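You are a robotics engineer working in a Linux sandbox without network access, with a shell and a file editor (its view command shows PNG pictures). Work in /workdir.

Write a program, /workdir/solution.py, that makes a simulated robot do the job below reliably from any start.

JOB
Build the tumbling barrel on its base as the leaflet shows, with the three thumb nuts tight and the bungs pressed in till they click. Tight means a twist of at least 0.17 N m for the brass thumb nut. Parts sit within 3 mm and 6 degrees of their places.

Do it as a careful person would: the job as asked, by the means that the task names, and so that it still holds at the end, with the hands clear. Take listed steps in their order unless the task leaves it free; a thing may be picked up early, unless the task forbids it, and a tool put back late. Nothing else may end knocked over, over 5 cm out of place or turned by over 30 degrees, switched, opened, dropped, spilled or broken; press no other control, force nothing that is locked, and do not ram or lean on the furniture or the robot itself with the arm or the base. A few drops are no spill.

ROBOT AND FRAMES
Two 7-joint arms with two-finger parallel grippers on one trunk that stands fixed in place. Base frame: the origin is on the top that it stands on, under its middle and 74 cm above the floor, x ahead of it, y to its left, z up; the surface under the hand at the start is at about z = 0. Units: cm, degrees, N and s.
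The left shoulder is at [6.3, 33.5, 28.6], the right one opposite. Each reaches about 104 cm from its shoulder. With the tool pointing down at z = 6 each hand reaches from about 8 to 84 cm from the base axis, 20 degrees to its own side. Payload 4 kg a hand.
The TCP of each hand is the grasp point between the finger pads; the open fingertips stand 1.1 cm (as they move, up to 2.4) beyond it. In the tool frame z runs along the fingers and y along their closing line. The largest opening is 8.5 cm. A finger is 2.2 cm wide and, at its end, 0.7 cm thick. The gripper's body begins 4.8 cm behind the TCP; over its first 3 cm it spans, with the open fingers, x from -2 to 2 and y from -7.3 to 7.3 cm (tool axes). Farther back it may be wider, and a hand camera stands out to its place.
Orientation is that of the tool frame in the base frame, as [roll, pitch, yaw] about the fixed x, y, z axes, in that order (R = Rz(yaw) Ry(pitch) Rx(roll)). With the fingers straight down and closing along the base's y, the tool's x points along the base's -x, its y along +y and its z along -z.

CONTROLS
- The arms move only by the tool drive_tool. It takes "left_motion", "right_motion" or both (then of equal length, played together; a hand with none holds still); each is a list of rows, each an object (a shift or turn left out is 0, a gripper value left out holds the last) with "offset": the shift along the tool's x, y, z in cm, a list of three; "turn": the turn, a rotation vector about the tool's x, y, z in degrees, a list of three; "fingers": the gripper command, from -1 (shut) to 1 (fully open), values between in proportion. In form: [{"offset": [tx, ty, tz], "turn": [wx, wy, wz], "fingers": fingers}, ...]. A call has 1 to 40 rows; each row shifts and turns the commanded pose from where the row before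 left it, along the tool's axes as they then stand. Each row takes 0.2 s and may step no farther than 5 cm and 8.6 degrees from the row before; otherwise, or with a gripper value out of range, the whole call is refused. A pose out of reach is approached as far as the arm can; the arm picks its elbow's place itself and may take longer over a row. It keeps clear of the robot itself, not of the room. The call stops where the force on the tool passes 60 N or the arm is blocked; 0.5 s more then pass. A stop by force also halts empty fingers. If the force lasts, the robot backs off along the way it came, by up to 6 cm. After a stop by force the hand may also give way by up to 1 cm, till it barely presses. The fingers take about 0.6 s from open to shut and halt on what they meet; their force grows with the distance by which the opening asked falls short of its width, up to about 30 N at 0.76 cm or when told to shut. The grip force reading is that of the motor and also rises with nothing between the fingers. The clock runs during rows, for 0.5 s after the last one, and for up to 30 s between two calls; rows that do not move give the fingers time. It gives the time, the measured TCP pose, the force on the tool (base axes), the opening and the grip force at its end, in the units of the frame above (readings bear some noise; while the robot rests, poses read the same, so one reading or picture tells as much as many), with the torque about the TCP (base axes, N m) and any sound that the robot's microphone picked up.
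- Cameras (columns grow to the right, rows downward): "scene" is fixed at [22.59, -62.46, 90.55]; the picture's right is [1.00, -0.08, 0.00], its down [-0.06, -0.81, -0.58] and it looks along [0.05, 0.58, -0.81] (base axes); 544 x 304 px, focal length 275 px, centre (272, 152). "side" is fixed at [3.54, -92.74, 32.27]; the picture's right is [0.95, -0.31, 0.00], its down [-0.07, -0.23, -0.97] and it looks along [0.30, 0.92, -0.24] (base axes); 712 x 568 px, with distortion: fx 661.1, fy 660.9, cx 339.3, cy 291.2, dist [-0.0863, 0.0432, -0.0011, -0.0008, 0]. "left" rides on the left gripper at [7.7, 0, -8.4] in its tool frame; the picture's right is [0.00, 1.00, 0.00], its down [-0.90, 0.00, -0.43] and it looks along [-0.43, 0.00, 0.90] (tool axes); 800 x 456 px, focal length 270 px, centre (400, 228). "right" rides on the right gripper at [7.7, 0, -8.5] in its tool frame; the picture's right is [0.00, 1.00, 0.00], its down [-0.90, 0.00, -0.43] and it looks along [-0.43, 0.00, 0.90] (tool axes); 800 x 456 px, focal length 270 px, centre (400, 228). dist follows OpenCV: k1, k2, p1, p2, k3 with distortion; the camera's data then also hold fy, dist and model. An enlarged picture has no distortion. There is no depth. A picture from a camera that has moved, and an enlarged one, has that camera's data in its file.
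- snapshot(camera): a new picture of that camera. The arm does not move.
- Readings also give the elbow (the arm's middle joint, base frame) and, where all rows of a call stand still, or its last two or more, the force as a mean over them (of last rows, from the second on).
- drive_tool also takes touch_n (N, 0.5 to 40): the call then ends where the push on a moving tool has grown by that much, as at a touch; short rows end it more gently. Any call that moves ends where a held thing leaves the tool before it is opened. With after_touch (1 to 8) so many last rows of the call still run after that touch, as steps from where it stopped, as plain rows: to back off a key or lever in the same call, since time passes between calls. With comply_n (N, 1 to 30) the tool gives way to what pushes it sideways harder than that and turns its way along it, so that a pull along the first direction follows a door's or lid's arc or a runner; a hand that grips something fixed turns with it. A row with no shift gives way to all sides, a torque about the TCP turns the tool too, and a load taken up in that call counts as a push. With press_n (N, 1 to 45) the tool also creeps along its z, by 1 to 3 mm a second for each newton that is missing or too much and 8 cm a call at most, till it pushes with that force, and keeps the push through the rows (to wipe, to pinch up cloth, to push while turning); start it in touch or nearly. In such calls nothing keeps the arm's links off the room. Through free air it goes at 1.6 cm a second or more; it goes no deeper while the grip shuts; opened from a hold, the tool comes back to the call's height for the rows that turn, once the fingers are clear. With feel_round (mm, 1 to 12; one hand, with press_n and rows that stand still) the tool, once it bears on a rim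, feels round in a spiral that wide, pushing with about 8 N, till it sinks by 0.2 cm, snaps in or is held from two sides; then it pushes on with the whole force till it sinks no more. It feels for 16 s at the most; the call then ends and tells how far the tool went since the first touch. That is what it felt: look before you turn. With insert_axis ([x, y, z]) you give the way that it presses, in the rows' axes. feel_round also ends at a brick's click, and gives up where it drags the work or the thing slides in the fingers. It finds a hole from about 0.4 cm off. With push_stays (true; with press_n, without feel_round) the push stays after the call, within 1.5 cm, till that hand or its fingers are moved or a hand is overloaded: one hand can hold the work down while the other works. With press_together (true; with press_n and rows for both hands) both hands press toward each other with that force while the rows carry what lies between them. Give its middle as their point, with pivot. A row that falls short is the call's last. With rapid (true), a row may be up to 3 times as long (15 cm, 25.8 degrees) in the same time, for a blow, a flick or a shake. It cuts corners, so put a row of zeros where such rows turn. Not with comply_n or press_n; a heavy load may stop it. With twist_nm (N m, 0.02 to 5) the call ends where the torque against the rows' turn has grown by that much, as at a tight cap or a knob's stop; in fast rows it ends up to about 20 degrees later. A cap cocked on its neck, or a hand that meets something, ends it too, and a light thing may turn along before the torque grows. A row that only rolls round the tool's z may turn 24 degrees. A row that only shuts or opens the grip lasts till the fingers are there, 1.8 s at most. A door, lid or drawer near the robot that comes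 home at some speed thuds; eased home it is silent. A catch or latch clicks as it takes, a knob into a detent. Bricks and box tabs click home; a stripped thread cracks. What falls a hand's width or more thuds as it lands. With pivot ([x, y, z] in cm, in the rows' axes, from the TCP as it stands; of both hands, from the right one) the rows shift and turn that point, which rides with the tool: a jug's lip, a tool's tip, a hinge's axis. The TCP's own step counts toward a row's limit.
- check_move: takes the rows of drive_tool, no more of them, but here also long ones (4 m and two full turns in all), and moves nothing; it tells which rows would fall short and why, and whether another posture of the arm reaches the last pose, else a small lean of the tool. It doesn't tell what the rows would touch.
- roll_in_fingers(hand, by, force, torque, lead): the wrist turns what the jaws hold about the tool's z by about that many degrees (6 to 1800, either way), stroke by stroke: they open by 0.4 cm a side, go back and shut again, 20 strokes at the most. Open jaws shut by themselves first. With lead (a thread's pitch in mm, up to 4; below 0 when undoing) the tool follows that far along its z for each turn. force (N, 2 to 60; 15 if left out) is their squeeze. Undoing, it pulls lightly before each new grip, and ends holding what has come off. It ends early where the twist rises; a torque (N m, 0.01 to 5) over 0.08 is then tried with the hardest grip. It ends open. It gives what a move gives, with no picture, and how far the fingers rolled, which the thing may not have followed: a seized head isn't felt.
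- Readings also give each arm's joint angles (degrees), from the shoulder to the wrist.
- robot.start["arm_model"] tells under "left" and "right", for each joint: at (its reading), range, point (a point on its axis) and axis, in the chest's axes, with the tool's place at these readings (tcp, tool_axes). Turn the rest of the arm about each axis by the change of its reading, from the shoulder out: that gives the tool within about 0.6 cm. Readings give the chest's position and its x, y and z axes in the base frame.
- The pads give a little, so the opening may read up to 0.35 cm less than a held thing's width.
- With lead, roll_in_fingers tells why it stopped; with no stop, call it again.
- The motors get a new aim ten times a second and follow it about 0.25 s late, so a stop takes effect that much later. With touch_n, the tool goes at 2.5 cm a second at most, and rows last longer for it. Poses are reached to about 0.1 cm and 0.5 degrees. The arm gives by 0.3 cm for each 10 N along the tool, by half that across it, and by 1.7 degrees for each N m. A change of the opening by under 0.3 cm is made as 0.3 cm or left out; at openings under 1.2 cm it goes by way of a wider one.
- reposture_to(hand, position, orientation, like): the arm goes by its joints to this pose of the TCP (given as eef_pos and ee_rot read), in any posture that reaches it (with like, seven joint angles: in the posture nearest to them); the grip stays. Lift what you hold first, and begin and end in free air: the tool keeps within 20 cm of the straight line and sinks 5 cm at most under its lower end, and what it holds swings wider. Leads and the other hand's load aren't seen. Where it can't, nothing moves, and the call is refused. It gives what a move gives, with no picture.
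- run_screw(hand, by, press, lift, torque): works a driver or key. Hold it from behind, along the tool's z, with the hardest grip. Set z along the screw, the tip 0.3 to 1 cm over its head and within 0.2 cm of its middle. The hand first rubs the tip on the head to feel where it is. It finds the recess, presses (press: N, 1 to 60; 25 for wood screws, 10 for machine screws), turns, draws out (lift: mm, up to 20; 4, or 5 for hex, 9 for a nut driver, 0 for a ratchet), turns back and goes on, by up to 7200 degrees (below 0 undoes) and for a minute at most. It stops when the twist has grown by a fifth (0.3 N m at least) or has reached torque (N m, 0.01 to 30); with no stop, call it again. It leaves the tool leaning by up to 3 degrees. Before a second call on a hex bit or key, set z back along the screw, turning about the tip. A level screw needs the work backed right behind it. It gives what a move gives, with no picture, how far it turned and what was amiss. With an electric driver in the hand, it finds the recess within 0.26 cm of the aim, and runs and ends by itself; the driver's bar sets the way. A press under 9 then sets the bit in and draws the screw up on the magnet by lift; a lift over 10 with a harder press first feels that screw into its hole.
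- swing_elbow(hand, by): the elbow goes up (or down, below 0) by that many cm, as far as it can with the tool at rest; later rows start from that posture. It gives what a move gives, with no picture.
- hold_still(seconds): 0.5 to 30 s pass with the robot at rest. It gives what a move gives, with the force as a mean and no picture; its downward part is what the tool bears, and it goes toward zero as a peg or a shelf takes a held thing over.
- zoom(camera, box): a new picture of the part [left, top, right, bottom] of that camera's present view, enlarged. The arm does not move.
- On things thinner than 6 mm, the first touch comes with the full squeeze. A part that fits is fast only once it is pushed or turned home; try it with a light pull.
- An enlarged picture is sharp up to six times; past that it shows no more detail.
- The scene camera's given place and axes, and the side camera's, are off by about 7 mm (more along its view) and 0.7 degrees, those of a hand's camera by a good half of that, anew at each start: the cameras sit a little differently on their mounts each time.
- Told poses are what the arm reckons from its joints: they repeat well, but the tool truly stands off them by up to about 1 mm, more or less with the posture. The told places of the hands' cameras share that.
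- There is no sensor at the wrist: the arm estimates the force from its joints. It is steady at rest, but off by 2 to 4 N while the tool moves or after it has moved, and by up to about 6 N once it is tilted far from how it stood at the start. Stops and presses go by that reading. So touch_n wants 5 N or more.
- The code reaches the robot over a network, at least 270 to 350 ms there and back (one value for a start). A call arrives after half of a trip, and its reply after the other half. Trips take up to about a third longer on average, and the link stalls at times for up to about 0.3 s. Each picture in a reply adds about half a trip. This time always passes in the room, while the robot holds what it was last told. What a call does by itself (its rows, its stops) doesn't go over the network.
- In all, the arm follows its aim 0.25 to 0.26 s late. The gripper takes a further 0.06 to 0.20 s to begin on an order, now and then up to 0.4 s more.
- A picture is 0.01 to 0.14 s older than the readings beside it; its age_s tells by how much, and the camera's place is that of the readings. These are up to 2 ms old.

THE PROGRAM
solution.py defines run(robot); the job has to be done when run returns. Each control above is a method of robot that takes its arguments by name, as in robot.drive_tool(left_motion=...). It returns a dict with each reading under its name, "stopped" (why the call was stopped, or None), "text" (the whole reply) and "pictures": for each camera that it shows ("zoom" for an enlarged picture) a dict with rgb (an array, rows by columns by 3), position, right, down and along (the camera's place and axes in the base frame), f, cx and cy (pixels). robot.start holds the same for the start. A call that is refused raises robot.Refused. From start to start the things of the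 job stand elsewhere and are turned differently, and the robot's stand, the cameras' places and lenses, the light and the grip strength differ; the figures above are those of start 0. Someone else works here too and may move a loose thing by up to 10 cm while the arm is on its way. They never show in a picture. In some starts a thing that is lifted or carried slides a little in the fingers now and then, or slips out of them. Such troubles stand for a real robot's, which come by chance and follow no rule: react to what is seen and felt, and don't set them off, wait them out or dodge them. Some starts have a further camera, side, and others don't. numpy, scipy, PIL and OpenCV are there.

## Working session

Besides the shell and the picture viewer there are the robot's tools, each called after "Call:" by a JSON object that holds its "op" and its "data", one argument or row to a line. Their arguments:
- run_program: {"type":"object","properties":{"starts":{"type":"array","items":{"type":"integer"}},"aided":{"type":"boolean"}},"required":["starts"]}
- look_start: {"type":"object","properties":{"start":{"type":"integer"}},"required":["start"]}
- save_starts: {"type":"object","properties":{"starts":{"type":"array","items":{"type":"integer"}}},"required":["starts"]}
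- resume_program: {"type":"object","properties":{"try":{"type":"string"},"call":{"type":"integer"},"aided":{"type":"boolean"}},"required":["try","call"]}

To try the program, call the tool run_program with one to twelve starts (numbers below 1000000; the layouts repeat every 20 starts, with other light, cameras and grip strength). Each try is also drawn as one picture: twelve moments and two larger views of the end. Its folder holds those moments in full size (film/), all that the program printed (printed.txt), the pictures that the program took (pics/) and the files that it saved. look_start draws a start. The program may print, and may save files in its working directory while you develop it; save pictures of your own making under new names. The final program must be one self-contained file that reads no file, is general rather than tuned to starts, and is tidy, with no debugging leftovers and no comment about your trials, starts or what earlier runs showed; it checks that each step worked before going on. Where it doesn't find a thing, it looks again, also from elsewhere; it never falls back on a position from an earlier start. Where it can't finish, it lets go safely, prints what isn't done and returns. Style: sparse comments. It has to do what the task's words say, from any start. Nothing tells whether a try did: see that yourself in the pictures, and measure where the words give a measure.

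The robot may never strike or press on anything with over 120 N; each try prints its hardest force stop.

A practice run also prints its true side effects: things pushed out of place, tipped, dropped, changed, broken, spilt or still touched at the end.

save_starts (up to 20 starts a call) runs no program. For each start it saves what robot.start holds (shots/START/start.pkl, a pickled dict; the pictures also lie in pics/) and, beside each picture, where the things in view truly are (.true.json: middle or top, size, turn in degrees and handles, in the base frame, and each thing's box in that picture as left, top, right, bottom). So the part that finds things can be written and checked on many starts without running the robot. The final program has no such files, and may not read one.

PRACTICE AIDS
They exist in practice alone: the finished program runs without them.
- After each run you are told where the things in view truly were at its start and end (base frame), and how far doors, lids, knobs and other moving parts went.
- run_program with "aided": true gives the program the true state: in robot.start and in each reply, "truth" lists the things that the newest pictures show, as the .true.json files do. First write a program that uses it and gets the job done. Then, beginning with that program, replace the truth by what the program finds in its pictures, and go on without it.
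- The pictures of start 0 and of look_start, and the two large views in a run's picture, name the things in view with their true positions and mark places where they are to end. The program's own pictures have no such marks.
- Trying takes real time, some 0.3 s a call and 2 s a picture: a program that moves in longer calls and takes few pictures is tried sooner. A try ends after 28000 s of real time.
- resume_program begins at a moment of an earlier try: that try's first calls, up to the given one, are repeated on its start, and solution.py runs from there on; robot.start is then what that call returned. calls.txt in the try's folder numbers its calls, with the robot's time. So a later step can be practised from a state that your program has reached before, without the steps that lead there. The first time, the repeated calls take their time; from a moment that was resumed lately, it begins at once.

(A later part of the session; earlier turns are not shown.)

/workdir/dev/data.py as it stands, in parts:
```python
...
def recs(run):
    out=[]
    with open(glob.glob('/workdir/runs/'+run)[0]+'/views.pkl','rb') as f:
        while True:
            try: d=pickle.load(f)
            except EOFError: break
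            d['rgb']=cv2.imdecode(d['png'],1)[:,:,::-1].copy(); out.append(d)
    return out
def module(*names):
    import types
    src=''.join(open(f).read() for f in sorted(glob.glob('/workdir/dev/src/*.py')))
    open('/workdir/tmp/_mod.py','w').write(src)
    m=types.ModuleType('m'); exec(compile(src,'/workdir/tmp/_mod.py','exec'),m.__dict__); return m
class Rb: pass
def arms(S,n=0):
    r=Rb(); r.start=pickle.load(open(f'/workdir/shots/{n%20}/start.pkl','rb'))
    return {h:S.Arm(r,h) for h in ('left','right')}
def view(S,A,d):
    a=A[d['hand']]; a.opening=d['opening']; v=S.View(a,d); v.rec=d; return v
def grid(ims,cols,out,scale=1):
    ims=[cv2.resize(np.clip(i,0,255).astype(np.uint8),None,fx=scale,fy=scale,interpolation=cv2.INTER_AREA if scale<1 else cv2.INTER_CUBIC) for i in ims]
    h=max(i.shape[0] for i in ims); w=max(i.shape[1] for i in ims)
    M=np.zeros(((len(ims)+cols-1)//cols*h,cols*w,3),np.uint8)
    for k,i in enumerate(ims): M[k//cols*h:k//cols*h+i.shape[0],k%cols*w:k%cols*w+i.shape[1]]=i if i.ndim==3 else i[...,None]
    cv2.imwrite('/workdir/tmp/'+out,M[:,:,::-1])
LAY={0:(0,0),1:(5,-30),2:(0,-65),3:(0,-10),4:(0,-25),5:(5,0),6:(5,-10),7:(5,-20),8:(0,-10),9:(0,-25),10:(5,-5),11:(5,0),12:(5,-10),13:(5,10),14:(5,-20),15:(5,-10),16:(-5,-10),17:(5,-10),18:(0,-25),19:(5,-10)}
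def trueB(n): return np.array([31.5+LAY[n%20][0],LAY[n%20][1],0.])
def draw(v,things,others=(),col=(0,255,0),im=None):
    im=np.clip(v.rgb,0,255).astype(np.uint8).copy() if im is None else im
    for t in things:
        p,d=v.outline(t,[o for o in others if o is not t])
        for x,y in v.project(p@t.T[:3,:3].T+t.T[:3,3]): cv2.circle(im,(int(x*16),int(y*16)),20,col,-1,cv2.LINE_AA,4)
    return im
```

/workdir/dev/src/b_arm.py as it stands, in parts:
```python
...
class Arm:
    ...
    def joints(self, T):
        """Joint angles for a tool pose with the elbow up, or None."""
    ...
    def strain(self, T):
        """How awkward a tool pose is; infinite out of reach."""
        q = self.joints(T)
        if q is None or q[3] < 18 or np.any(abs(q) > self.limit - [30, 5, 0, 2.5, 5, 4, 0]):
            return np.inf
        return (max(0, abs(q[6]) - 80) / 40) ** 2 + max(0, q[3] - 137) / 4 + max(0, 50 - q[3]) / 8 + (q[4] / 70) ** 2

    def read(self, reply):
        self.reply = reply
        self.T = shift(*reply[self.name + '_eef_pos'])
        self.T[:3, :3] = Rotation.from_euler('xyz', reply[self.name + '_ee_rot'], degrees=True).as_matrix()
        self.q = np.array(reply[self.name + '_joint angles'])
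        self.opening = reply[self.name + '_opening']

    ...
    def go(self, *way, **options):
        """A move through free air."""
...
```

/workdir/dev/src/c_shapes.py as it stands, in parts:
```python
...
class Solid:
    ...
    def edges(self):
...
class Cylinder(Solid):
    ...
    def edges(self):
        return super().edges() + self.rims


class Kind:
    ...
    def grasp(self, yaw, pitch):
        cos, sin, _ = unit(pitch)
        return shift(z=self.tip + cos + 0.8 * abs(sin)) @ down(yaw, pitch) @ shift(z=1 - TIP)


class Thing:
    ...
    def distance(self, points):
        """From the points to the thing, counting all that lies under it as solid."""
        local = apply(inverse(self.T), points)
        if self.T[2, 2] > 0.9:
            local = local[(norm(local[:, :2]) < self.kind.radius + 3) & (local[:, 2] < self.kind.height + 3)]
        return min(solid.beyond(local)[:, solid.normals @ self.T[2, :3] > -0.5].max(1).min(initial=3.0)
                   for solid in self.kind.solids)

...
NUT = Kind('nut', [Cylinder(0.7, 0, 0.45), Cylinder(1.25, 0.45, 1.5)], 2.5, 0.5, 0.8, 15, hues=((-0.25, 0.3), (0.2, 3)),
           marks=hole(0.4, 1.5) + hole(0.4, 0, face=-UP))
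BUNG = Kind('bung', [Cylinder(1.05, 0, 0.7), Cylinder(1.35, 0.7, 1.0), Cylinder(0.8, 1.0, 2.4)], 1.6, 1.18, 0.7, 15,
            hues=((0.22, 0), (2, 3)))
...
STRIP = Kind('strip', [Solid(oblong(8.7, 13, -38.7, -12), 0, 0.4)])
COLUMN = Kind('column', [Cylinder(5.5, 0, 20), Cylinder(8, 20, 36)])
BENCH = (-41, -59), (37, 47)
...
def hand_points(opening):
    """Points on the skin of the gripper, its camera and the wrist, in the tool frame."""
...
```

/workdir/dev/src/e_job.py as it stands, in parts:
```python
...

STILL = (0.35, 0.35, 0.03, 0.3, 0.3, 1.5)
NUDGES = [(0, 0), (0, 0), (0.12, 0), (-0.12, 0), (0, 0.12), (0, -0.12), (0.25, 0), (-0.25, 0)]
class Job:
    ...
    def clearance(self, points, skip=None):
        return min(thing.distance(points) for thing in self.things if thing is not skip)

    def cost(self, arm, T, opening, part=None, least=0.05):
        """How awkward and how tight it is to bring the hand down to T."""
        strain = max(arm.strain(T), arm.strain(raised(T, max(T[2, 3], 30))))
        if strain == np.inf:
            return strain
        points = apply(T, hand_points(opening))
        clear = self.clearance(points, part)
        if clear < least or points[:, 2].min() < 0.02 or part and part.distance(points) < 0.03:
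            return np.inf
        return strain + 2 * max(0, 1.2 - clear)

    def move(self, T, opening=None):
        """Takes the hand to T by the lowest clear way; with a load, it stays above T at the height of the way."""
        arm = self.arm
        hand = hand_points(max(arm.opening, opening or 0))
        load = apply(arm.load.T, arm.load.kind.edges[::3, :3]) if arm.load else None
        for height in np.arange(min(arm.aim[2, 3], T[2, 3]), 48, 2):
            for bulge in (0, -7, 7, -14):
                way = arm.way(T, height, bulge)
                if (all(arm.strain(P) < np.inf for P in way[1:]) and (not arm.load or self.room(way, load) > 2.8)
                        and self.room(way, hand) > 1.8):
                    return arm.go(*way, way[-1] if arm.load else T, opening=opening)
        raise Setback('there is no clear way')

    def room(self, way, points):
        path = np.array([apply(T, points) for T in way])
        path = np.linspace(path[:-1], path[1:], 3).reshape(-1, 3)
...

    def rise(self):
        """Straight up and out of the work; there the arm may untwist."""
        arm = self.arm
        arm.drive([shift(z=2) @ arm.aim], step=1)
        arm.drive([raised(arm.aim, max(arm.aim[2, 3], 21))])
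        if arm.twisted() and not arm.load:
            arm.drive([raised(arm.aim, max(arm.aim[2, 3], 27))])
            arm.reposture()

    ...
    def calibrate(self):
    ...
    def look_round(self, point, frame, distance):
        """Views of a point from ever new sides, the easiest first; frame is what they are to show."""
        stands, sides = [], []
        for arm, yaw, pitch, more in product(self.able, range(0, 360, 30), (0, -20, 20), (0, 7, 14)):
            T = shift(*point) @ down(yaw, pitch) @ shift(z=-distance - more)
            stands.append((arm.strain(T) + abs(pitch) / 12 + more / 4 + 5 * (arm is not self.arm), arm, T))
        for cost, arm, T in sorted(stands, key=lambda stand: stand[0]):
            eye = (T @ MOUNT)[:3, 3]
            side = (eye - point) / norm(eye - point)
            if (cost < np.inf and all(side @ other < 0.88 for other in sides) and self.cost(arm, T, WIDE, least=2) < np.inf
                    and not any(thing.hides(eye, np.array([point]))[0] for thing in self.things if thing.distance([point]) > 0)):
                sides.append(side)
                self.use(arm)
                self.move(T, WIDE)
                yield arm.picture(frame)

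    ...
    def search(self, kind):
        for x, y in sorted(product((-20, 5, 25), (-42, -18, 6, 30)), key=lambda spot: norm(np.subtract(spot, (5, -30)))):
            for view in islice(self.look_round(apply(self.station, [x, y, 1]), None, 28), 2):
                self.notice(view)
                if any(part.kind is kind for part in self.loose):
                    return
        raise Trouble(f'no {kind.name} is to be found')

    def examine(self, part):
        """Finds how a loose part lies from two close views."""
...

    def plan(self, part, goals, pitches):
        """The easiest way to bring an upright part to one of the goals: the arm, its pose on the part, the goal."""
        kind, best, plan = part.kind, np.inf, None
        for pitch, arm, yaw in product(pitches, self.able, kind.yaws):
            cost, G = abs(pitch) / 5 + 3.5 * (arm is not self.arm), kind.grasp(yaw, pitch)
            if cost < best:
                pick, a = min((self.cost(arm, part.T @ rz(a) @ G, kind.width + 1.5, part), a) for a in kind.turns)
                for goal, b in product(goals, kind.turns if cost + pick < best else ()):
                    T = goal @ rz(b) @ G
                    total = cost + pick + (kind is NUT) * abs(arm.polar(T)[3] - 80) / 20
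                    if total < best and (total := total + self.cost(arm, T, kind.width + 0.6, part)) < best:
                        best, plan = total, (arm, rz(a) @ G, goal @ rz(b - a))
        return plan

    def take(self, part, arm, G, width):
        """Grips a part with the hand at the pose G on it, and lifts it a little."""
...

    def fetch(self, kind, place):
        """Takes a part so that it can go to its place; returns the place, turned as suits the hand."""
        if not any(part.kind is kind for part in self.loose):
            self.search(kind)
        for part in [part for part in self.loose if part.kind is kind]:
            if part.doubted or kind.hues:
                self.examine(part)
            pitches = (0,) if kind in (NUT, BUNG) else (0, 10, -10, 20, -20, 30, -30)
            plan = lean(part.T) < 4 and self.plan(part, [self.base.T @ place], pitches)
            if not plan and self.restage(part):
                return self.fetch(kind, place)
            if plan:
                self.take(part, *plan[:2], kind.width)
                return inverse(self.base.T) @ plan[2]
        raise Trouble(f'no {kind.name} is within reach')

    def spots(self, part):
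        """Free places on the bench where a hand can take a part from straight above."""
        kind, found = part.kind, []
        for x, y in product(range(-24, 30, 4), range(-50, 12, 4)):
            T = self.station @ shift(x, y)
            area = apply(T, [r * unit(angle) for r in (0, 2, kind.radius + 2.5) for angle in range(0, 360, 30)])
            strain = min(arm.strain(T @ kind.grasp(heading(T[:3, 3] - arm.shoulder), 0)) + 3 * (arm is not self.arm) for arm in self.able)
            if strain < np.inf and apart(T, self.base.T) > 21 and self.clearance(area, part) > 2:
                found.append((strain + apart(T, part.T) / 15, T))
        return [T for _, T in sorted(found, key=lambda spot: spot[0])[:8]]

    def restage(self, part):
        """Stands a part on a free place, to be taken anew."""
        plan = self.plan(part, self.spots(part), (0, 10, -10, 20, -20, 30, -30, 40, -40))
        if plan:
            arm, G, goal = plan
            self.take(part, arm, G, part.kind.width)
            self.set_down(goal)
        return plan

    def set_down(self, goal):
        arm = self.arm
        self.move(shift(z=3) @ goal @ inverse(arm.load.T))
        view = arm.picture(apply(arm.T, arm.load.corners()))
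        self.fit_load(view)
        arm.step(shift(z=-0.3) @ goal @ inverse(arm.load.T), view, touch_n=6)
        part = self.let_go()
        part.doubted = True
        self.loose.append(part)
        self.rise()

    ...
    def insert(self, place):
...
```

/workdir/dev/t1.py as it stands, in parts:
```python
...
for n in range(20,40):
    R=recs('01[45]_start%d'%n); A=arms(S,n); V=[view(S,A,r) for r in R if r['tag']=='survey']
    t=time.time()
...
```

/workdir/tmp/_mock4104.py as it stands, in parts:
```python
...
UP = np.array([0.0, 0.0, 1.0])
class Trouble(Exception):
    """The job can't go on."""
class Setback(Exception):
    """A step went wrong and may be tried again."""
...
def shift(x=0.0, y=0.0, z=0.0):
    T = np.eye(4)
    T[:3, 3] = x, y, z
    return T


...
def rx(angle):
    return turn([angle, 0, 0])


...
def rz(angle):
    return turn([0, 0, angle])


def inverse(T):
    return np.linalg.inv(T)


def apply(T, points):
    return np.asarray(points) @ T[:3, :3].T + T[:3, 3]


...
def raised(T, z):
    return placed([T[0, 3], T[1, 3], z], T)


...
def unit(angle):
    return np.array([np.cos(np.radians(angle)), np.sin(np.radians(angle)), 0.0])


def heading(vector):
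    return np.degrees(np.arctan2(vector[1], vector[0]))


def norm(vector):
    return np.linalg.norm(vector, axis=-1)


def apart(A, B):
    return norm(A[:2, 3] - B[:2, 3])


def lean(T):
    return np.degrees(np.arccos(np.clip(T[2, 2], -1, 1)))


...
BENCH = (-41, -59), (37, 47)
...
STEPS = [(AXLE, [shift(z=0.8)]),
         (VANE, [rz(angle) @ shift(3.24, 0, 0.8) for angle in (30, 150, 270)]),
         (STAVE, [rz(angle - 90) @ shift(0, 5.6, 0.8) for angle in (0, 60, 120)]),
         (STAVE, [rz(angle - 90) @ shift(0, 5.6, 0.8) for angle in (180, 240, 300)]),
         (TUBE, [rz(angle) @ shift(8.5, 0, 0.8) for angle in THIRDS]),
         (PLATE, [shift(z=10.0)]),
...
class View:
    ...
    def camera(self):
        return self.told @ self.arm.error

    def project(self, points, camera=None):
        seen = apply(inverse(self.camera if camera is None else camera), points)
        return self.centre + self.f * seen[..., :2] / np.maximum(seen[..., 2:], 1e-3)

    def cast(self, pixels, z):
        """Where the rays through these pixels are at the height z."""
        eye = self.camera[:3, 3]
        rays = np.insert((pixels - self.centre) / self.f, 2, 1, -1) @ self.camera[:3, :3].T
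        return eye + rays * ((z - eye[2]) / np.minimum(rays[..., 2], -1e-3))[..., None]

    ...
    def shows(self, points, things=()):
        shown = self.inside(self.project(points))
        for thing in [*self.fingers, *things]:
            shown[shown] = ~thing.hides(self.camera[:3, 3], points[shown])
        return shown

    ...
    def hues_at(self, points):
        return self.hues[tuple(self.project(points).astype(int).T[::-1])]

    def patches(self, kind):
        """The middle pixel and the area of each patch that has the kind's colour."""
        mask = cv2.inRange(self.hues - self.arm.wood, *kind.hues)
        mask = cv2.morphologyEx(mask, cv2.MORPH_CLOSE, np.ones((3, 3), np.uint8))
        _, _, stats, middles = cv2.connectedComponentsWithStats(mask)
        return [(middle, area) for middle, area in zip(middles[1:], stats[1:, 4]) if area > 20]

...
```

```bash
cd /workdir && python3 - <<'E'
p='/workdir/dev/src/c_shapes.py'; s=open(p).read()
s=s.replace("[Cylinder(5.5, 0, 20), Cylinder(8, 20, 36)]","[Cylinder(4.8, 0, 36)]")
open(p,'w').write(s)
p='/workdir/dev/src/e_job.py'; s=open(p).read()
s=s.replace('''    def cost(self, arm, T, opening, part=None, least=0.05):
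        """How awkward and how tight it is to bring the hand down to T."""
        strain = max(arm.strain(T), arm.strain(raised(T, max(T[2, 3], 30))))''','''    def cost(self, arm, T, opening, part=None, lift=0.0, least=0.05):
        """How awkward and how tight it is to bring the hand down to T from lift above it."""
        strain = max(arm.strain(T), arm.strain(shift(z=lift) @ T))''')
a=s.index("        arm = self.arm\n        hand = hand_points(max"); b=s.index("    def rise(self)")
s=s[:a]+'''        arm = self.arm
        points = hand_points(max(arm.opening, opening or 0))
        load = apply(arm.load.T, arm.load.kind.edges[::3, :3]) if arm.load else points[:0]
        for room, height, bulge in product((1.8, 0.7, 0.1), np.arange(min(arm.aim[2, 3], T[2, 3]), 48, 2), (0, -7, 7, -14)):
            way = arm.way(T, height, bulge)
            if all(arm.strain(P) < np.inf for P in way[1:]):
                path = np.array([np.r_[apply(P, points), apply(P, load) - 1.2 * UP] for P in way])
                path = np.linspace(path[:-1], path[1:], 3).reshape(-1, 3)
                if path[:, 2].min() > room and all(thing.distance(path) > room for thing in self.things):
                    return arm.go(*way, way[-1] if arm.load else T, opening=opening)
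        raise Setback('there is no clear way')

'''+s[b:]
s=s.replace("range(0, 360, 30), (0, -20, 20), (0, 7, 14)):","range(0, 360, 30), (0, -20, 20, -40, 40), (0, 7, 14)):")
s=s.replace("all(side @ other < 0.88 for other in sides)","all(side @ other < 0.9 for other in sides)")
s=s.replace("def plan(self, part, goals, pitches):","def plan(self, part, goals, pitches, carry=CARRY):")
s=s.replace("kind.width + 1.5, part), a) for a in kind.turns)","kind.width + 1.5, part, carry), a) for a in kind.turns)")
s=s.replace("self.cost(arm, T, kind.width + 0.6, part)) < best","self.cost(arm, T, kind.width + 0.6, part, carry - goal[2, 3])) < best")
s=s.replace("STILL = (","CARRY = 17.8\nSTILL = (")
a=s.index("    def fetch(self"); b=s.index("    def set_down(self")
s=s[:a]+'''    def fetch(self, kind, place):
        """Takes a part so that it can go to its place; returns the place, turned as suits the hand."""
        pitches = (0,) if kind in (NUT, BUNG) else PITCHES[:7]
        for _ in range(4):
            if not any(part.kind is kind for part in self.loose):
                self.search(kind)
            for part in [part for part in self.loose if part.kind is kind]:
                if part.doubted or kind.hues:
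                    self.examine(part)
                plan = lean(part.T) < 4 and self.plan(part, [self.base.T @ place], pitches)
                if plan:
                    self.take(part, *plan[:2], kind.width)
                    return inverse(self.base.T) @ plan[2]
                spots = (spot for spot in self.spots(part) if self.plan(Thing(kind, spot), [self.base.T @ place], pitches[:1]))
                if self.restage(part, list(islice(spots, 6))):
                    break
        raise Trouble(f'no {kind.name} is within reach')

    def spots(self, part):
        """Free places on the bench, the handiest first."""
        kind, found = part.kind, []
        for x, y in product(range(-28, 30, 4), range(-50, 40, 4)):
            T = self.station @ shift(x, y)
            area = apply(T, [r * unit(angle) for r in (0, 2, kind.radius + 2.5) for angle in range(0, 360, 30)])
            strain = min(arm.strain(T @ kind.grasp(heading(T[:3, 3] - arm.shoulder), 0)) + 3 * (arm is not self.arm) for arm in self.able)
            if strain < np.inf and self.clearance(area, part) > 2:
                found.append((strain + apart(T, part.T) / 15, T))
        return [T for _, T in sorted(found, key=lambda spot: spot[0])]

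    def restage(self, part, spots):
        """Stands a part on one of the spots, to be taken anew."""
        plan = self.plan(part, spots, PITCHES, 6)
        if plan:
            arm, G, goal = plan
            self.take(part, arm, G, part.kind.width)
            self.set_down(goal)
        return plan

'''+s[b:]
s=s.replace("STILL = (","PITCHES = (0, 10, -10, 20, -20, 30, -30, 40, -40, 50)\nSTILL = (",1)
open(p,'w').write(s)
E
export OMP_NUM_THREADS=1 OPENBLAS_NUM_THREADS=1; (for n in 2 16 3; do timeout 190 python3 dev/mock.py $n 2>&1 | tail -8; done) & (for n in 9 5 1; do timeout 190 python3 dev/mock.py $n 2>&1 | tail -8; done); wait
```

```text
The barrel is built.
2 clock 977 real 126 []
vane: there is no clear way
vane: there is no clear way
vane: there is no clear way
vane: there is no clear way
vane: there is no clear way
vane: there is no clear way
Not done: no nut is within reach.
9 clock 760 real 136 []
The barrel is built.
16 clock 973 real 141 []
bung: the bung is not where it was
The barrel is built.
5 clock 952 real 144 []
The barrel is built.
1 clock 954 real 139 []
bung: the bung is not where it was
The barrel is built.
3 clock 975 real 153 []
```

```bash
cd /workdir && for n in 9 5; do echo "== $n"; grep -n -m1 -B9 '!!!' runs/mock_$n/log.txt | cut -c1-220; done; grep -v '^  #' runs/mock_9/log.txt | tail -12 | cut -c1-200
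```

```text
== 9
135-===== mount vane [-0.   -3.24  0.8 ] yaw -90.0 lean 0.0 cpu 26
136-> take vane [21.5   2.5   0.61] yaw 90.0 lean 0.1 left [-0.   -0.    8.43] yaw 180.0 lean 180.0  cpu 26
137-  #98 108 l drive 10  [21.49  2.5  15.34] [-179.92   -0.05  -89.98] F [0 0 0] op 2.0 q [ 63  17   0 119   0  44  27] ['']
138-    fit [99] take vane 0.94 [21.49  2.57  0.61] yaw 90.0 lean 0.1 moved [-0.01  0.07 -0.  ] ERR [-0.02  0.07  0.01] tilt 0
139-  #100 111 l drive 14 {'touch_n': 10} [21.48  2.58  9.04] [-179.9    -0.1   -90.01] F [0 0 0] op 2.0 q [ 63  25   0 124   0  31  27] ['']
140-    fit [101] take vane 0.96 [21.48  2.59  0.6 ] yaw 90.0 lean 0.2 moved [-0.01  0.02 -0.01] ERR [-0.03  0.1   0.  ] tilt 0
141-  #102 111 l drive 1  [21.48  2.58  9.04] [-179.9    -0.1   -90.01] F [0 0 0] op 0.48 q [ 63  25   0 124   0  31  27] ['']
142-  #103 112 l drive 4  [21.48  2.58 11.54] [-179.9    -0.1   -90.01] F [0 0 0] op 0.48 q [ 63  21   0 122   0  36  27] ['']
143-> insert [ 0.   -3.24  0.8 ] yaw 90.0 lean 0.0 cpu 27
144:!!! insert Setback there is no clear way
== 5
706-    best [460] check plate 0.63 [0.63 0.63] [36.4  -0.08 10.05] yaw 0.4 lean 0.0 moved [ 0.01 -0.   -0.  ] ERR [-0.05 -0.02  0.02] tilt 0
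707-    best [460] check bung 0.82 [0.82 0.85] [33.26 -1.9  10.91] yaw 60.4 lean 0.0 moved [-0.03 -0.    0.01] ERR [-0.06 -0.02  0.01] tilt 0
708-  #461 920 r drive 3  [33.31 -1.89 20.15] [179.98  -0.06  15.34] F [0 0 0] op 2.28 q [ 49  21   0 102   0  58 -33] ['']
709-  #462 921 r drive 1  [33.31 -1.89 21.  ] [179.98  -0.06  15.34] F [0 0 0] op 2.28 q [ 49  20   0 101   0  59 -33] ['']
710-===== mount bung [ 3.12 -1.8  10.9 ] yaw -30.0 lean 0.0 cpu 131
711-> examine bung [ 38.83 -23.04   0.  ] yaw 0.0 lean 0.0 cpu 131
712-  #463 923 r drive 12  [ 38.83 -23.04  10.56] [180.  -0. -60.] F [0 0 0] op 8.5 q [ 17  23   0 122   0  35 -77] ['']
713-  #465 927 r drive 22  [ 38.83 -23.04  10.56] [180.   0.  90.] F [0 0 0] op 8.5 q [ 17  23   0 122   0  35  73] ['']
714-  #467 930 r drive 11  [ 41.6  -21.44   9.99] [180.  20.  30.] F [0 0 0] op 8.5 q [21 38  0 98  4 64  7] ['']
715:!!! examine Setback the bung is not where it was
> restage nut [ 50.52 -47.01  -0.01] yaw -0.0 lean 0.0  cpu 123
> examine nut [ 50.52 -47.01  -0.01] yaw -0.0 lean 0.0 cpu 123
    best [413, 415] examine nut 0.92 [0.92 0.39 0.93] [ 50.52 -47.01   0.02] yaw -0.0 lean 0.0 moved [0.01 0.15 0.02] ERR [ 0.02 -0.01  0.02] tilt 0
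> restage nut [ 50.52 -47.01   0.02] yaw -0.0 lean 0.0  cpu 126
> examine nut [ 50.52 -47.01   0.02] yaw -0.0 lean 0.0 cpu 126
    best [418, 420] examine nut 0.92 [0.92 0.39 0.93] [ 50.52 -47.01   0.02] yaw -0.0 lean 0.0 moved [0.01 0.15 0.02] ERR [ 0.02 -0.01  0.02] tilt 0
> restage nut [ 50.52 -47.01   0.02] yaw -0.0 lean 0.0  cpu 129
> examine nut [ 50.52 -47.01   0.02] yaw -0.0 lean 0.0 cpu 129
    best [423, 425] examine nut 0.92 [0.92 0.39 0.93] [ 50.52 -47.01   0.02] yaw -0.0 lean 0.0 moved [0.01 0.15 0.02] ERR [ 0.02 -0.01  0.02] tilt 0
> restage nut [ 50.52 -47.01   0.02] yaw -0.0 lean 0.0  cpu 131
!!! mount Trouble no nut is within reach
ALL [('axle', [31.52, -25.0, 7.8], 0), ('vane', [34.28, -23.42, 5.68], 0), ('vane', [28.74, -23.39, 5.68], 0), ('vane', [31.51, -28.25, 5.68], 0), ('stave', [37.11, -25.03, 5.82], 0), ('stave', [34.31
```

```bash
cd /workdir && python3 - <<'E'
p='/workdir/dev/src/b_arm.py'; s=open(p).read()
s=s.replace("q[3] < 18","q[3] < 12").replace("max(0, 50 - q[3]) / 8","(max(0, 50 - q[3]) / 12) ** 2")
open(p,'w').write(s)
E
cat >> dev/data.py <<'E'
def kinds(S): return {k.name:k for k in vars(S).values() if isinstance(k,S.Kind)}
def things(S,l):
    K=kinds(S); return [S.Thing(K[n],T) for n,T in l]
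def job_at(S,n,rec):
    r=Rb(); r.start=pickle.load(open(f'/workdir/shots/{n%20}/start.pkl','rb')); J=S.Job(r)
    for k in ('fixed','built','loose'): setattr(J,k,things(S,rec['world'][k]))
    J.base=J.built[0]; J.rack=J.fixed[2]; J.station=J.rack.T@S.shift(y=-18); J.arm=next(a for a in J.arms if a.name==rec['hand'])
    J.able=[a for a in J.arms if S.apart(J.base.T,S.shift(*a.shoulder))<74]
    J.arm.T=J.arm.aim=rec['T']; J.arm.error=rec['error']; J.arm.wood=rec['wood']; J.arm.opening=rec['opening']; J.arm.q=J.arm.joints(rec['T'])
    return J
def fits(run):
    out=[]
    with open(glob.glob('/workdir/runs/'+run)[0]+'/fits.pkl','rb') as f:
        while True:
            try: out.append(pickle.load(f))
            except EOFError: return out
E
python3 - <<'E'
import sys; sys.path.insert(0,'/workdir/dev')
from data import *
S=module(); R=recs('mock_9'); J=job_at(S,9,R[-1])
part=[p for p in J.loose if p.kind is S.NUT][-1]; goal=J.base.T@S.STEPS[6][1][1]; print(goal[:3,3],part.T[:3,3])
L=J.arms[1]
print([round(J.cost(L,goal@S.rz(b)@S.NUT.grasp(0,0),3.1,part,6.2),1) for b in S.NUT.turns])
sp=[s for s in J.spots(part) if J.plan(S.Thing(S.NUT,s),[goal],(0,))]
print([s[:2,3].round().tolist() for s in sp])
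print(J.plan(part,sp,S.PITCHES,6))
E
```

```text
[ 24.22 -29.18  11.6 ] [ 50.52 -47.01   0.02]
[np.float64(2.3), np.float64(2.3), np.float64(2.3), np.float64(2.3), np.float64(2.3), np.float64(2.3), np.float64(2.4), np.float64(2.3), np.float64(2.4), np.float64(2.3), np.float64(2.3), np.float64(2.4), np.float64(2.6), np.float64(3.2), np.float64(4.1), np.float64(5.3), np.float64(6.7), inf, np.float64(7.0), np.float64(5.5), np.float64(4.3), np.float64(3.4), np.float64(2.8), np.float64(2.4)]
[[51.0, 5.0], [55.0, 5.0], [59.0, 5.0], [51.0, 9.0], [55.0, 9.0], [12.0, -3.0], [51.0, 13.0], [59.0, 9.0], [8.0, -3.0], [55.0, 13.0], [12.0, 1.0], [4.0, -3.0], [8.0, 1.0], [11.0, 5.0], [12.0, -7.0], [4.0, 1.0], [7.0, 5.0], [3.0, 5.0], [8.0, -7.0], [4.0, -7.0], [16.0, -27.0], [16.0, -23.0], [16.0, -19.0], [12.0, -23.0], [20.0, -35.0], [12.0, -19.0], [59.0, 13.0], [12.0, -15.0], [8.0, -19.0], [12.0, -11.0], [8.0, -15.0], [4.0, -19.0], [8.0, -11.0], [4.0, -15.0], [4.0, -11.0]]
None
```

```bash
cd /workdir && cat > dev/t6.py <<'E'
import sys,time; sys.path.insert(0,'/workdir/dev')
from data import *
S=module(); out={}; crops=[]
for n in range(20,40):
    R=recs('01[45]_start%d'%n); A=arms(S,n); V=[view(S,A,r) for r in R if r['tag']=='survey']
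    B=S.Thing(S.BASE,S.shift(*trueB(n))); K=S.Thing(S.RACK,B.T@S.shift(0,18)); L=S.Thing(S.LEAFLET,B.T@S.shift(16.3)@S.rx(90))
    S.calibrate(A['right'],[view(S,A,r) for r in R if r['tag']=='base' and r['hand']=='right'],S.Thing(S.BASE,B.T),[])
    things=[B,K]+[S.Thing(k,K.T@T) for k,T in S.STOCK]
    ring=S.apply(B.T,[r*S.unit(a) for r in (11,12.5,14) for a in range(0,360,10)])
    A['right'].wood=np.median(np.concatenate([v.hues_at(ring[v.shows(ring,things)]) for v in V]),0)
    words=[]
    for k in (S.NUT,S.BUNG,S.PLATE):
        pts=[]
        for i,v in enumerate(V):
            for m,a in v.patches(k):
                p=v.cast(m,k.height/2+.2); l=p-trueB(n)
                ar=a*(S.norm(p-v.camera[:3,3])/v.f)**2*((p-v.camera[:3,3])@v.camera[:3,2]/S.norm(p-v.camera[:3,3]))**3
                if np.all(l[:2]>S.BENCH[0]) and np.all(l[:2]<S.BENCH[1]) and v.shows(p[None],things+[L])[0] and ar>.45*np.pi*k.radius**2:
                    for q in pts:
                        if S.norm(q[0]-l)<k.radius+1: q.append(l); break
                    else: pts.append([l])
        for q in pts:
            l=np.mean(q,0)
            if k is S.PLATE: l=np.array(next(t['centre'] for r in R for t in r['truth'] if 'plate' in t['name']))-trueB(n)
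            words.append('%s%.1f,%.1f'%(k.name[0],*l[:2]))
            if l[0]>15 and l[1]>-25:
                for v in V:
                    x,y=v.project(l+trueB(n)); 
                    if v.shows((l+trueB(n))[None],[L])[0]:
                        im=draw(v,[L],col=(0,255,0)) ; crops.append(cv2.getRectSubPix(im,(130,130),(float(x),float(y))))
    out[n%20]=' '.join(words); print(n%20,out[n%20])
grid(crops[:18],6,'m1.png',2)
pickle.dump(out,open('/workdir/dev/loose.pkl','wb'))
E
python3 dev/t6.py
```

```text
0 n23.0,-25.1 n22.3,-32.0 n8.1,-33.0 b13.9,-35.4 b12.3,-43.6 b-2.9,-43.0 p-8.1,-25.3
1 n13.2,-5.1 n8.3,-15.2 n3.8,-38.5 b19.0,-41.2 b3.2,-25.6 b24.9,-26.6 p-14.1,-26.4
2 n-1.8,-24.5 n-21.8,-6.3 n5.6,-43.4 b14.5,-27.0 b1.5,-34.0 p-20.7,-27.5
3 n23.7,-31.2 n7.9,-22.7 n11.4,-42.1 b13.3,-3.2 b4.8,-37.5 b-4.7,-44.3 p-8.6,-23.0
4 n21.0,-33.1 n12.5,-34.1 n1.1,-33.6 b28.3,-40.7 b5.9,-22.7 b-0.1,-43.6 p-14.6,-27.2
5 n26.6,-27.2 n17.3,-35.4 n-15.8,1.1 b13.3,0.6 b12.0,-22.4 b4.6,-25.8 p-9.5,-23.6
6 n23.8,-34.0 n13.9,-17.6 n4.7,-13.5 b18.1,-29.2 b19.7,-46.4 b14.2,-47.8 p-13.5,-21.4
7 n13.1,9.1 n19.7,-25.0 n16.8,-33.4 b12.9,-11.0 b17.9,-44.0 b3.7,-35.7 p-10.9,-24.6
8 n19.7,-25.1 n-5.5,-41.7 n9.4,-12.4 b21.1,-34.9 b16.3,-45.1 b0.2,-39.9 p-4.7,-23.1
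9 n4.1,-22.6 n0.1,-35.3 n19.6,-22.3 b26.5,-35.3 b19.4,-29.7 b11.4,-34.9
10 n20.0,-27.4 n20.3,-35.1 n19.3,-40.5 b14.2,-24.7 b5.7,-43.2 b-3.2,-49.0 p-5.6,-22.3
11 n27.2,-34.5 n18.1,-28.9 n5.0,-19.4 b8.0,-26.4 b-9.2,-40.1 b28.3,-23.9 p-13.0,-25.3
12 n18.0,-38.5 n9.3,-13.0 n-16.3,-3.1 b20.8,-26.4 b10.8,-24.2 b10.4,-45.1 p-10.4,-27.1
13 n13.1,9.3 n3.9,-20.2 n-4.2,-26.0 b1.6,-28.0 b6.9,-48.0 b1.0,-35.0 p-19.8,-24.8
14 n23.5,-34.4 n21.0,-29.2 b20.3,-43.5 b-13.7,-10.0 b-13.9,-2.4 p-12.6,-29.6
15 n11.4,-16.9 n-1.3,-36.7 n-9.5,-39.0 b20.8,-30.0 b13.6,-38.6 b4.1,-36.1 p-6.4,-22.3
16 n20.7,-33.4 n-1.6,-49.3 b13.6,-10.3 b14.0,-20.7 b-3.0,-36.5 p-4.9,-21.3
17 n10.8,-16.8 n13.0,-33.8 n14.4,-28.2 b18.5,-30.2 b21.7,-44.5 b4.9,-49.6 p-9.4,-32.3
18 n8.3,-21.5 n-1.2,-15.3 b19.2,-32.4 b13.5,-49.9 b7.2,-39.2
19 n21.5,-24.1 n4.1,-39.7 n-7.5,-44.6 b27.2,-31.6 b15.7,-40.7 b11.1,-27.6 p-12.9,-24.9
```

View /workdir/tmp/m1.png

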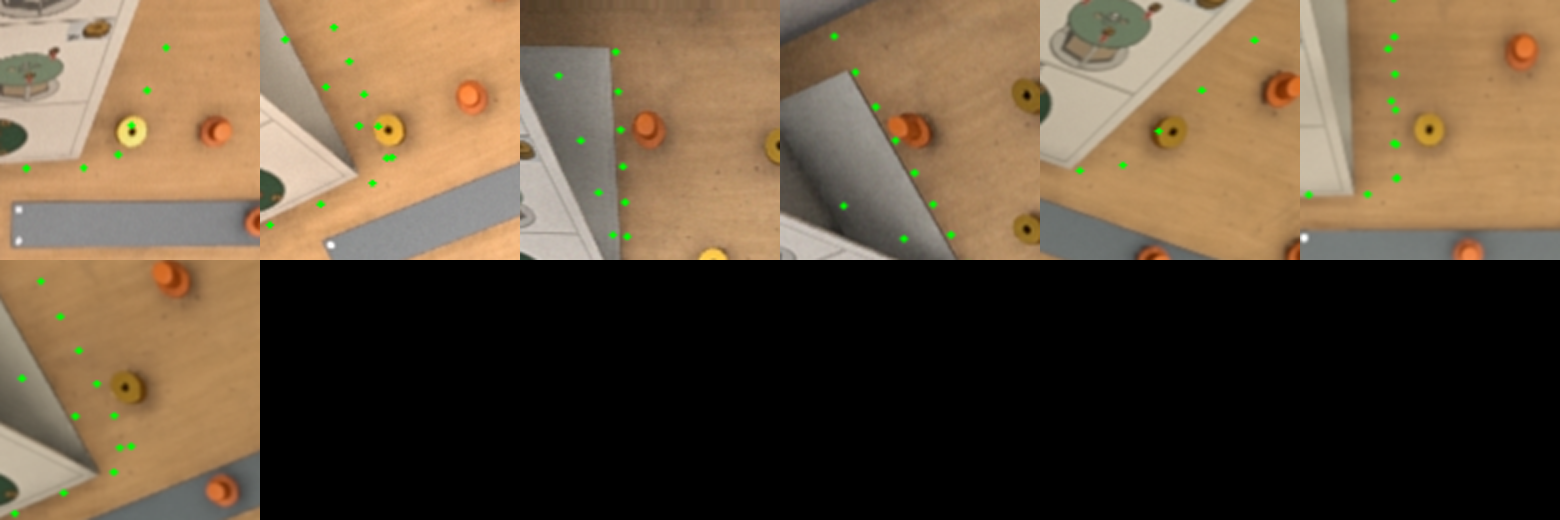

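```bash
cd /workdir && cat > dev/t7.py <<'E'
import sys,time; sys.path.insert(0,'/workdir/dev')
from data import *
S=module(); ims=[]
for n in range(20,40):
    R=recs('01[45]_start%d'%n); A=arms(S,n); V=[view(S,A,r) for r in R if r['tag']=='survey']
    B=S.Thing(S.BASE,S.shift(*trueB(n)))
    S.calibrate(A['right'],[view(S,A,r) for r in R if r['tag']=='base' and r['hand']=='right'],S.Thing(S.BASE,B.T),[])
    up=np.array([20.2,0,26.6]); up/=S.norm(up)
    g=trueB(n)+[16.8,0,0]+np.arange(40,-3,-.2)[:,None,None]*up+np.arange(30,-30,-.2)[None,:,None]*np.array([0,1,0])
    acc=[]
    for v in V:
        p=v.project(g).astype(np.float32); im=cv2.remap(v.rgb,p,None,cv2.INTER_LINEAR); im[~v.shows(g.reshape(-1,3)).reshape(g.shape[:2])]=np.nan; acc.append(im)
    im=np.nan_to_num(np.nanmean(acc,0)).astype(np.uint8).copy()
    for y in (-21,0,21): cv2.line(im,((30-y)*5,150),((30-y)*5,215),(0,255,255))
    cv2.line(im,(0,200),(30,200),(0,255,255)); cv2.putText(im,str(n%20),(3,15),0,.5,(0,255,0))
    ims.append(im)
grid(ims,5,'m1.png',1)
E
python3 dev/t7.py 2>/dev/null
```

```text
(no output)
```

View /workdir/tmp/m1.png

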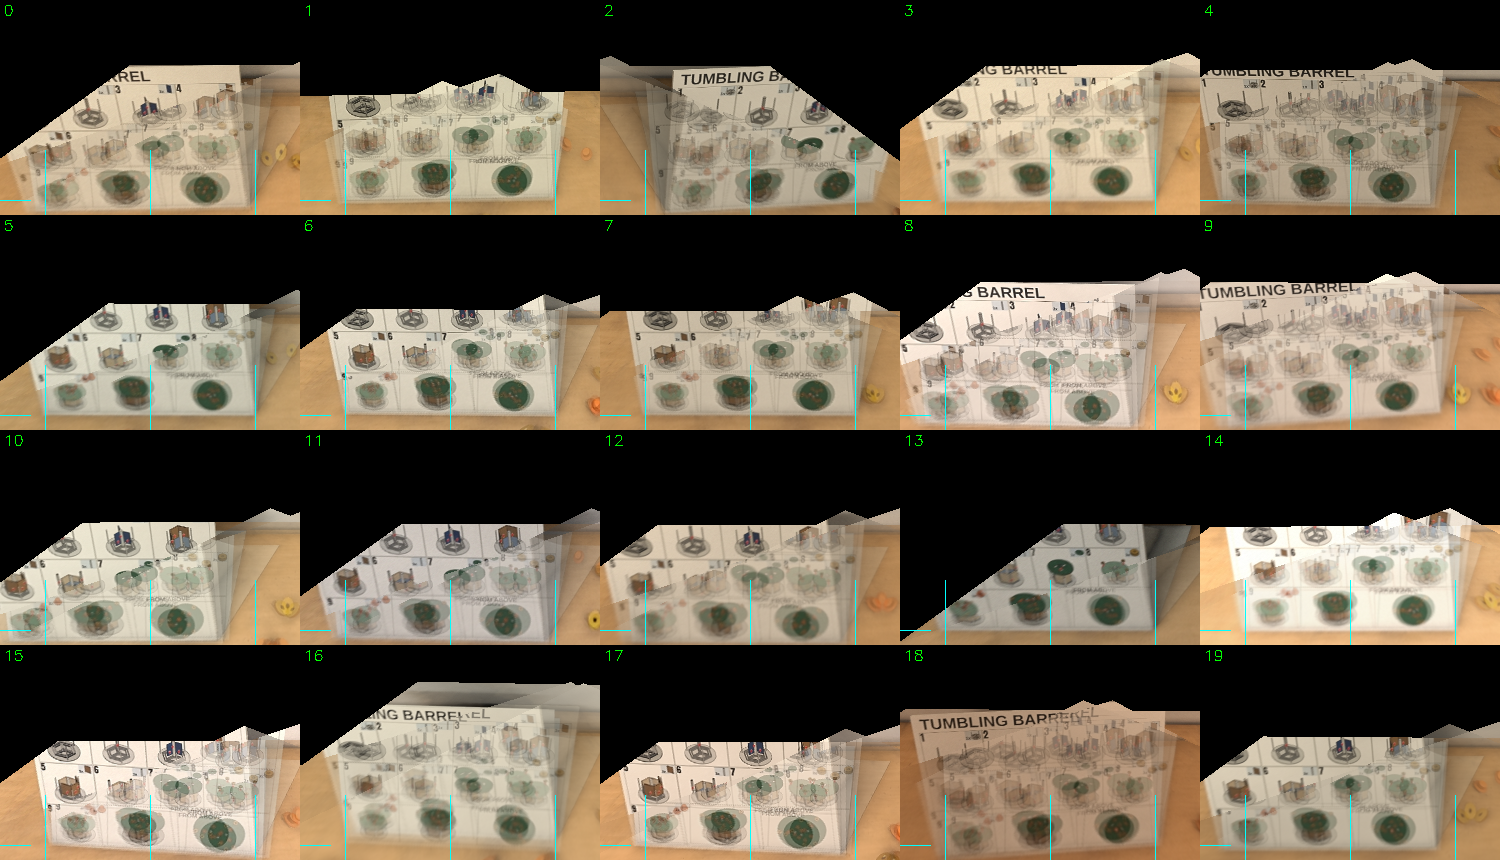

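```bash
cd /workdir && cat > dev/t7.py <<'E'
import sys,time,itertools; sys.path.insert(0,'/workdir/dev')
from data import *
S=module(); ims=[]; sift=cv2.SIFT_create(3000,contrastThreshold=.02); rng=np.random.default_rng(0)
for n in range(20,40):
    R=recs('01[45]_start%d'%n); A=arms(S,n); V=[view(S,A,r) for r in R if r['tag']=='survey']
    B=S.Thing(S.BASE,S.shift(*trueB(n)))
    S.calibrate(A['right'],[view(S,A,r) for r in R if r['tag']=='base' and r['hand']=='right'],S.Thing(S.BASE,B.T),[])
    F=[sift.detectAndCompute(cv2.resize(cv2.cvtColor(v.rgb.astype(np.uint8),cv2.COLOR_RGB2GRAY),None,fx=2,fy=2,interpolation=cv2.INTER_CUBIC),None) for v in V]; P=[]
    for i,j in itertools.combinations(range(3),2):
        for m,k in cv2.BFMatcher().knnMatch(F[i][1],F[j][1],k=2):
            if m.distance<.85*k.distance:
                e=[V[i].camera[:3,3],V[j].camera[:3,3]]; d=[V[i].cast(np.array(F[i][0][m.queryIdx].pt)/2-.25,0)-e[0],V[j].cast(np.array(F[j][0][m.trainIdx].pt)/2-.25,0)-e[1]]
                t=np.linalg.lstsq(np.c_[d[0],-d[1]],e[1]-e[0],rcond=None)[0]; a,b=e[0]+t[0]*d[0],e[1]+t[1]*d[1]; l=(a+b)/2-trueB(n)
                if S.norm(a-b)<.4 and 15<l[0]<38 and abs(l[1])<30 and l[2]>1.5: P.append(l)
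    P=np.array(P); M=np.c_[np.ones(len(P)),P[:,1:]]; best=(0,)
    for _ in range(400):
        k=rng.choice(len(P),3,replace=False); c=np.linalg.lstsq(M[k],P[k,0],rcond=None)[0]; inl=abs(M@c-P[:,0])<.35
        if inl.sum()>best[0]: best=(inl.sum(),inl)
    c=np.linalg.lstsq(M[best[1]],P[best[1],0],rcond=None)[0]
    print(n%20,LAY[n%20],best[0],'foot x %.1f yaw %.1f slope %.1f'%(c[0],-np.degrees(np.arctan(c[1])),90-np.degrees(np.arctan(c[2]))))
    up=np.array([c[2],0,1]); up/=S.norm(up)
    g=trueB(n)+[c[0],0,0]+np.arange(40,-3,-.2)[:,None,None]*up+np.arange(30,-30,-.2)[None,:,None]*np.array([c[1],1,0])
    acc=[]
    for v in V:
        p=v.project(g).astype(np.float32); im=cv2.remap(v.rgb,p,None,cv2.INTER_LINEAR); im[~v.shows(g.reshape(-1,3)).reshape(g.shape[:2])]=np.nan; acc.append(im)
    im=np.nan_to_num(np.nanmean(acc,0)).astype(np.uint8).copy()
    for y in (-21,0,21): cv2.line(im,((30-y)*5,150),((30-y)*5,215),(0,255,255))
    for z in (0,30): cv2.line(im,(0,200-5*z),(30,200-5*z),(0,255,255))
    cv2.putText(im,str(n%20),(3,15),0,.5,(0,255,0))
    ims.append(im)
grid(ims,5,'m1.png',1)
E
python3 dev/t7.py 2>/dev/null
```

```text
0 (0, 0) 27 foot x 15.2 yaw -0.2 slope 59.3
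1 (5, -30) 30 foot x 16.2 yaw 0.7 slope 59.9
2 (0, -65) 8 foot x 15.7 yaw 1.6 slope 60.5
3 (0, -10) 39 foot x 16.3 yaw 0.5 slope 59.9
4 (0, -25) 35 foot x 15.7 yaw -0.7 slope 59.8
5 (5, 0) 31 foot x 16.2 yaw 0.3 slope 59.1
6 (5, -10) 32 foot x 16.3 yaw -0.4 slope 59.3
7 (5, -20) 51 foot x 16.3 yaw 0.4 slope 60.1
8 (0, -10) 18 foot x 14.8 yaw -0.6 slope 59.4
9 (0, -25) 38 foot x 15.9 yaw 2.7 slope 59.9
10 (5, -5) 20 foot x 14.7 yaw 0.1 slope 60.3
11 (5, 0) 20 foot x 15.1 yaw -0.8 slope 60.2
12 (5, -10) 31 foot x 14.3 yaw 0.0 slope 59.4
13 (5, 10) 12 foot x 15.8 yaw -4.6 slope 55.1
14 (5, -20) 42 foot x 16.2 yaw 0.1 slope 59.7
15 (5, -10) 27 foot x 15.2 yaw -1.8 slope 59.8
16 (-5, -10) 5 foot x 45.5 yaw -20.3 slope 131.1
17 (5, -10) 22 foot x 15.5 yaw -2.6 slope 59.0
18 (0, -25) 27 foot x 14.6 yaw 1.9 slope 57.6
19 (5, -10) 20 foot x 15.6 yaw 0.1 slope 59.5
```

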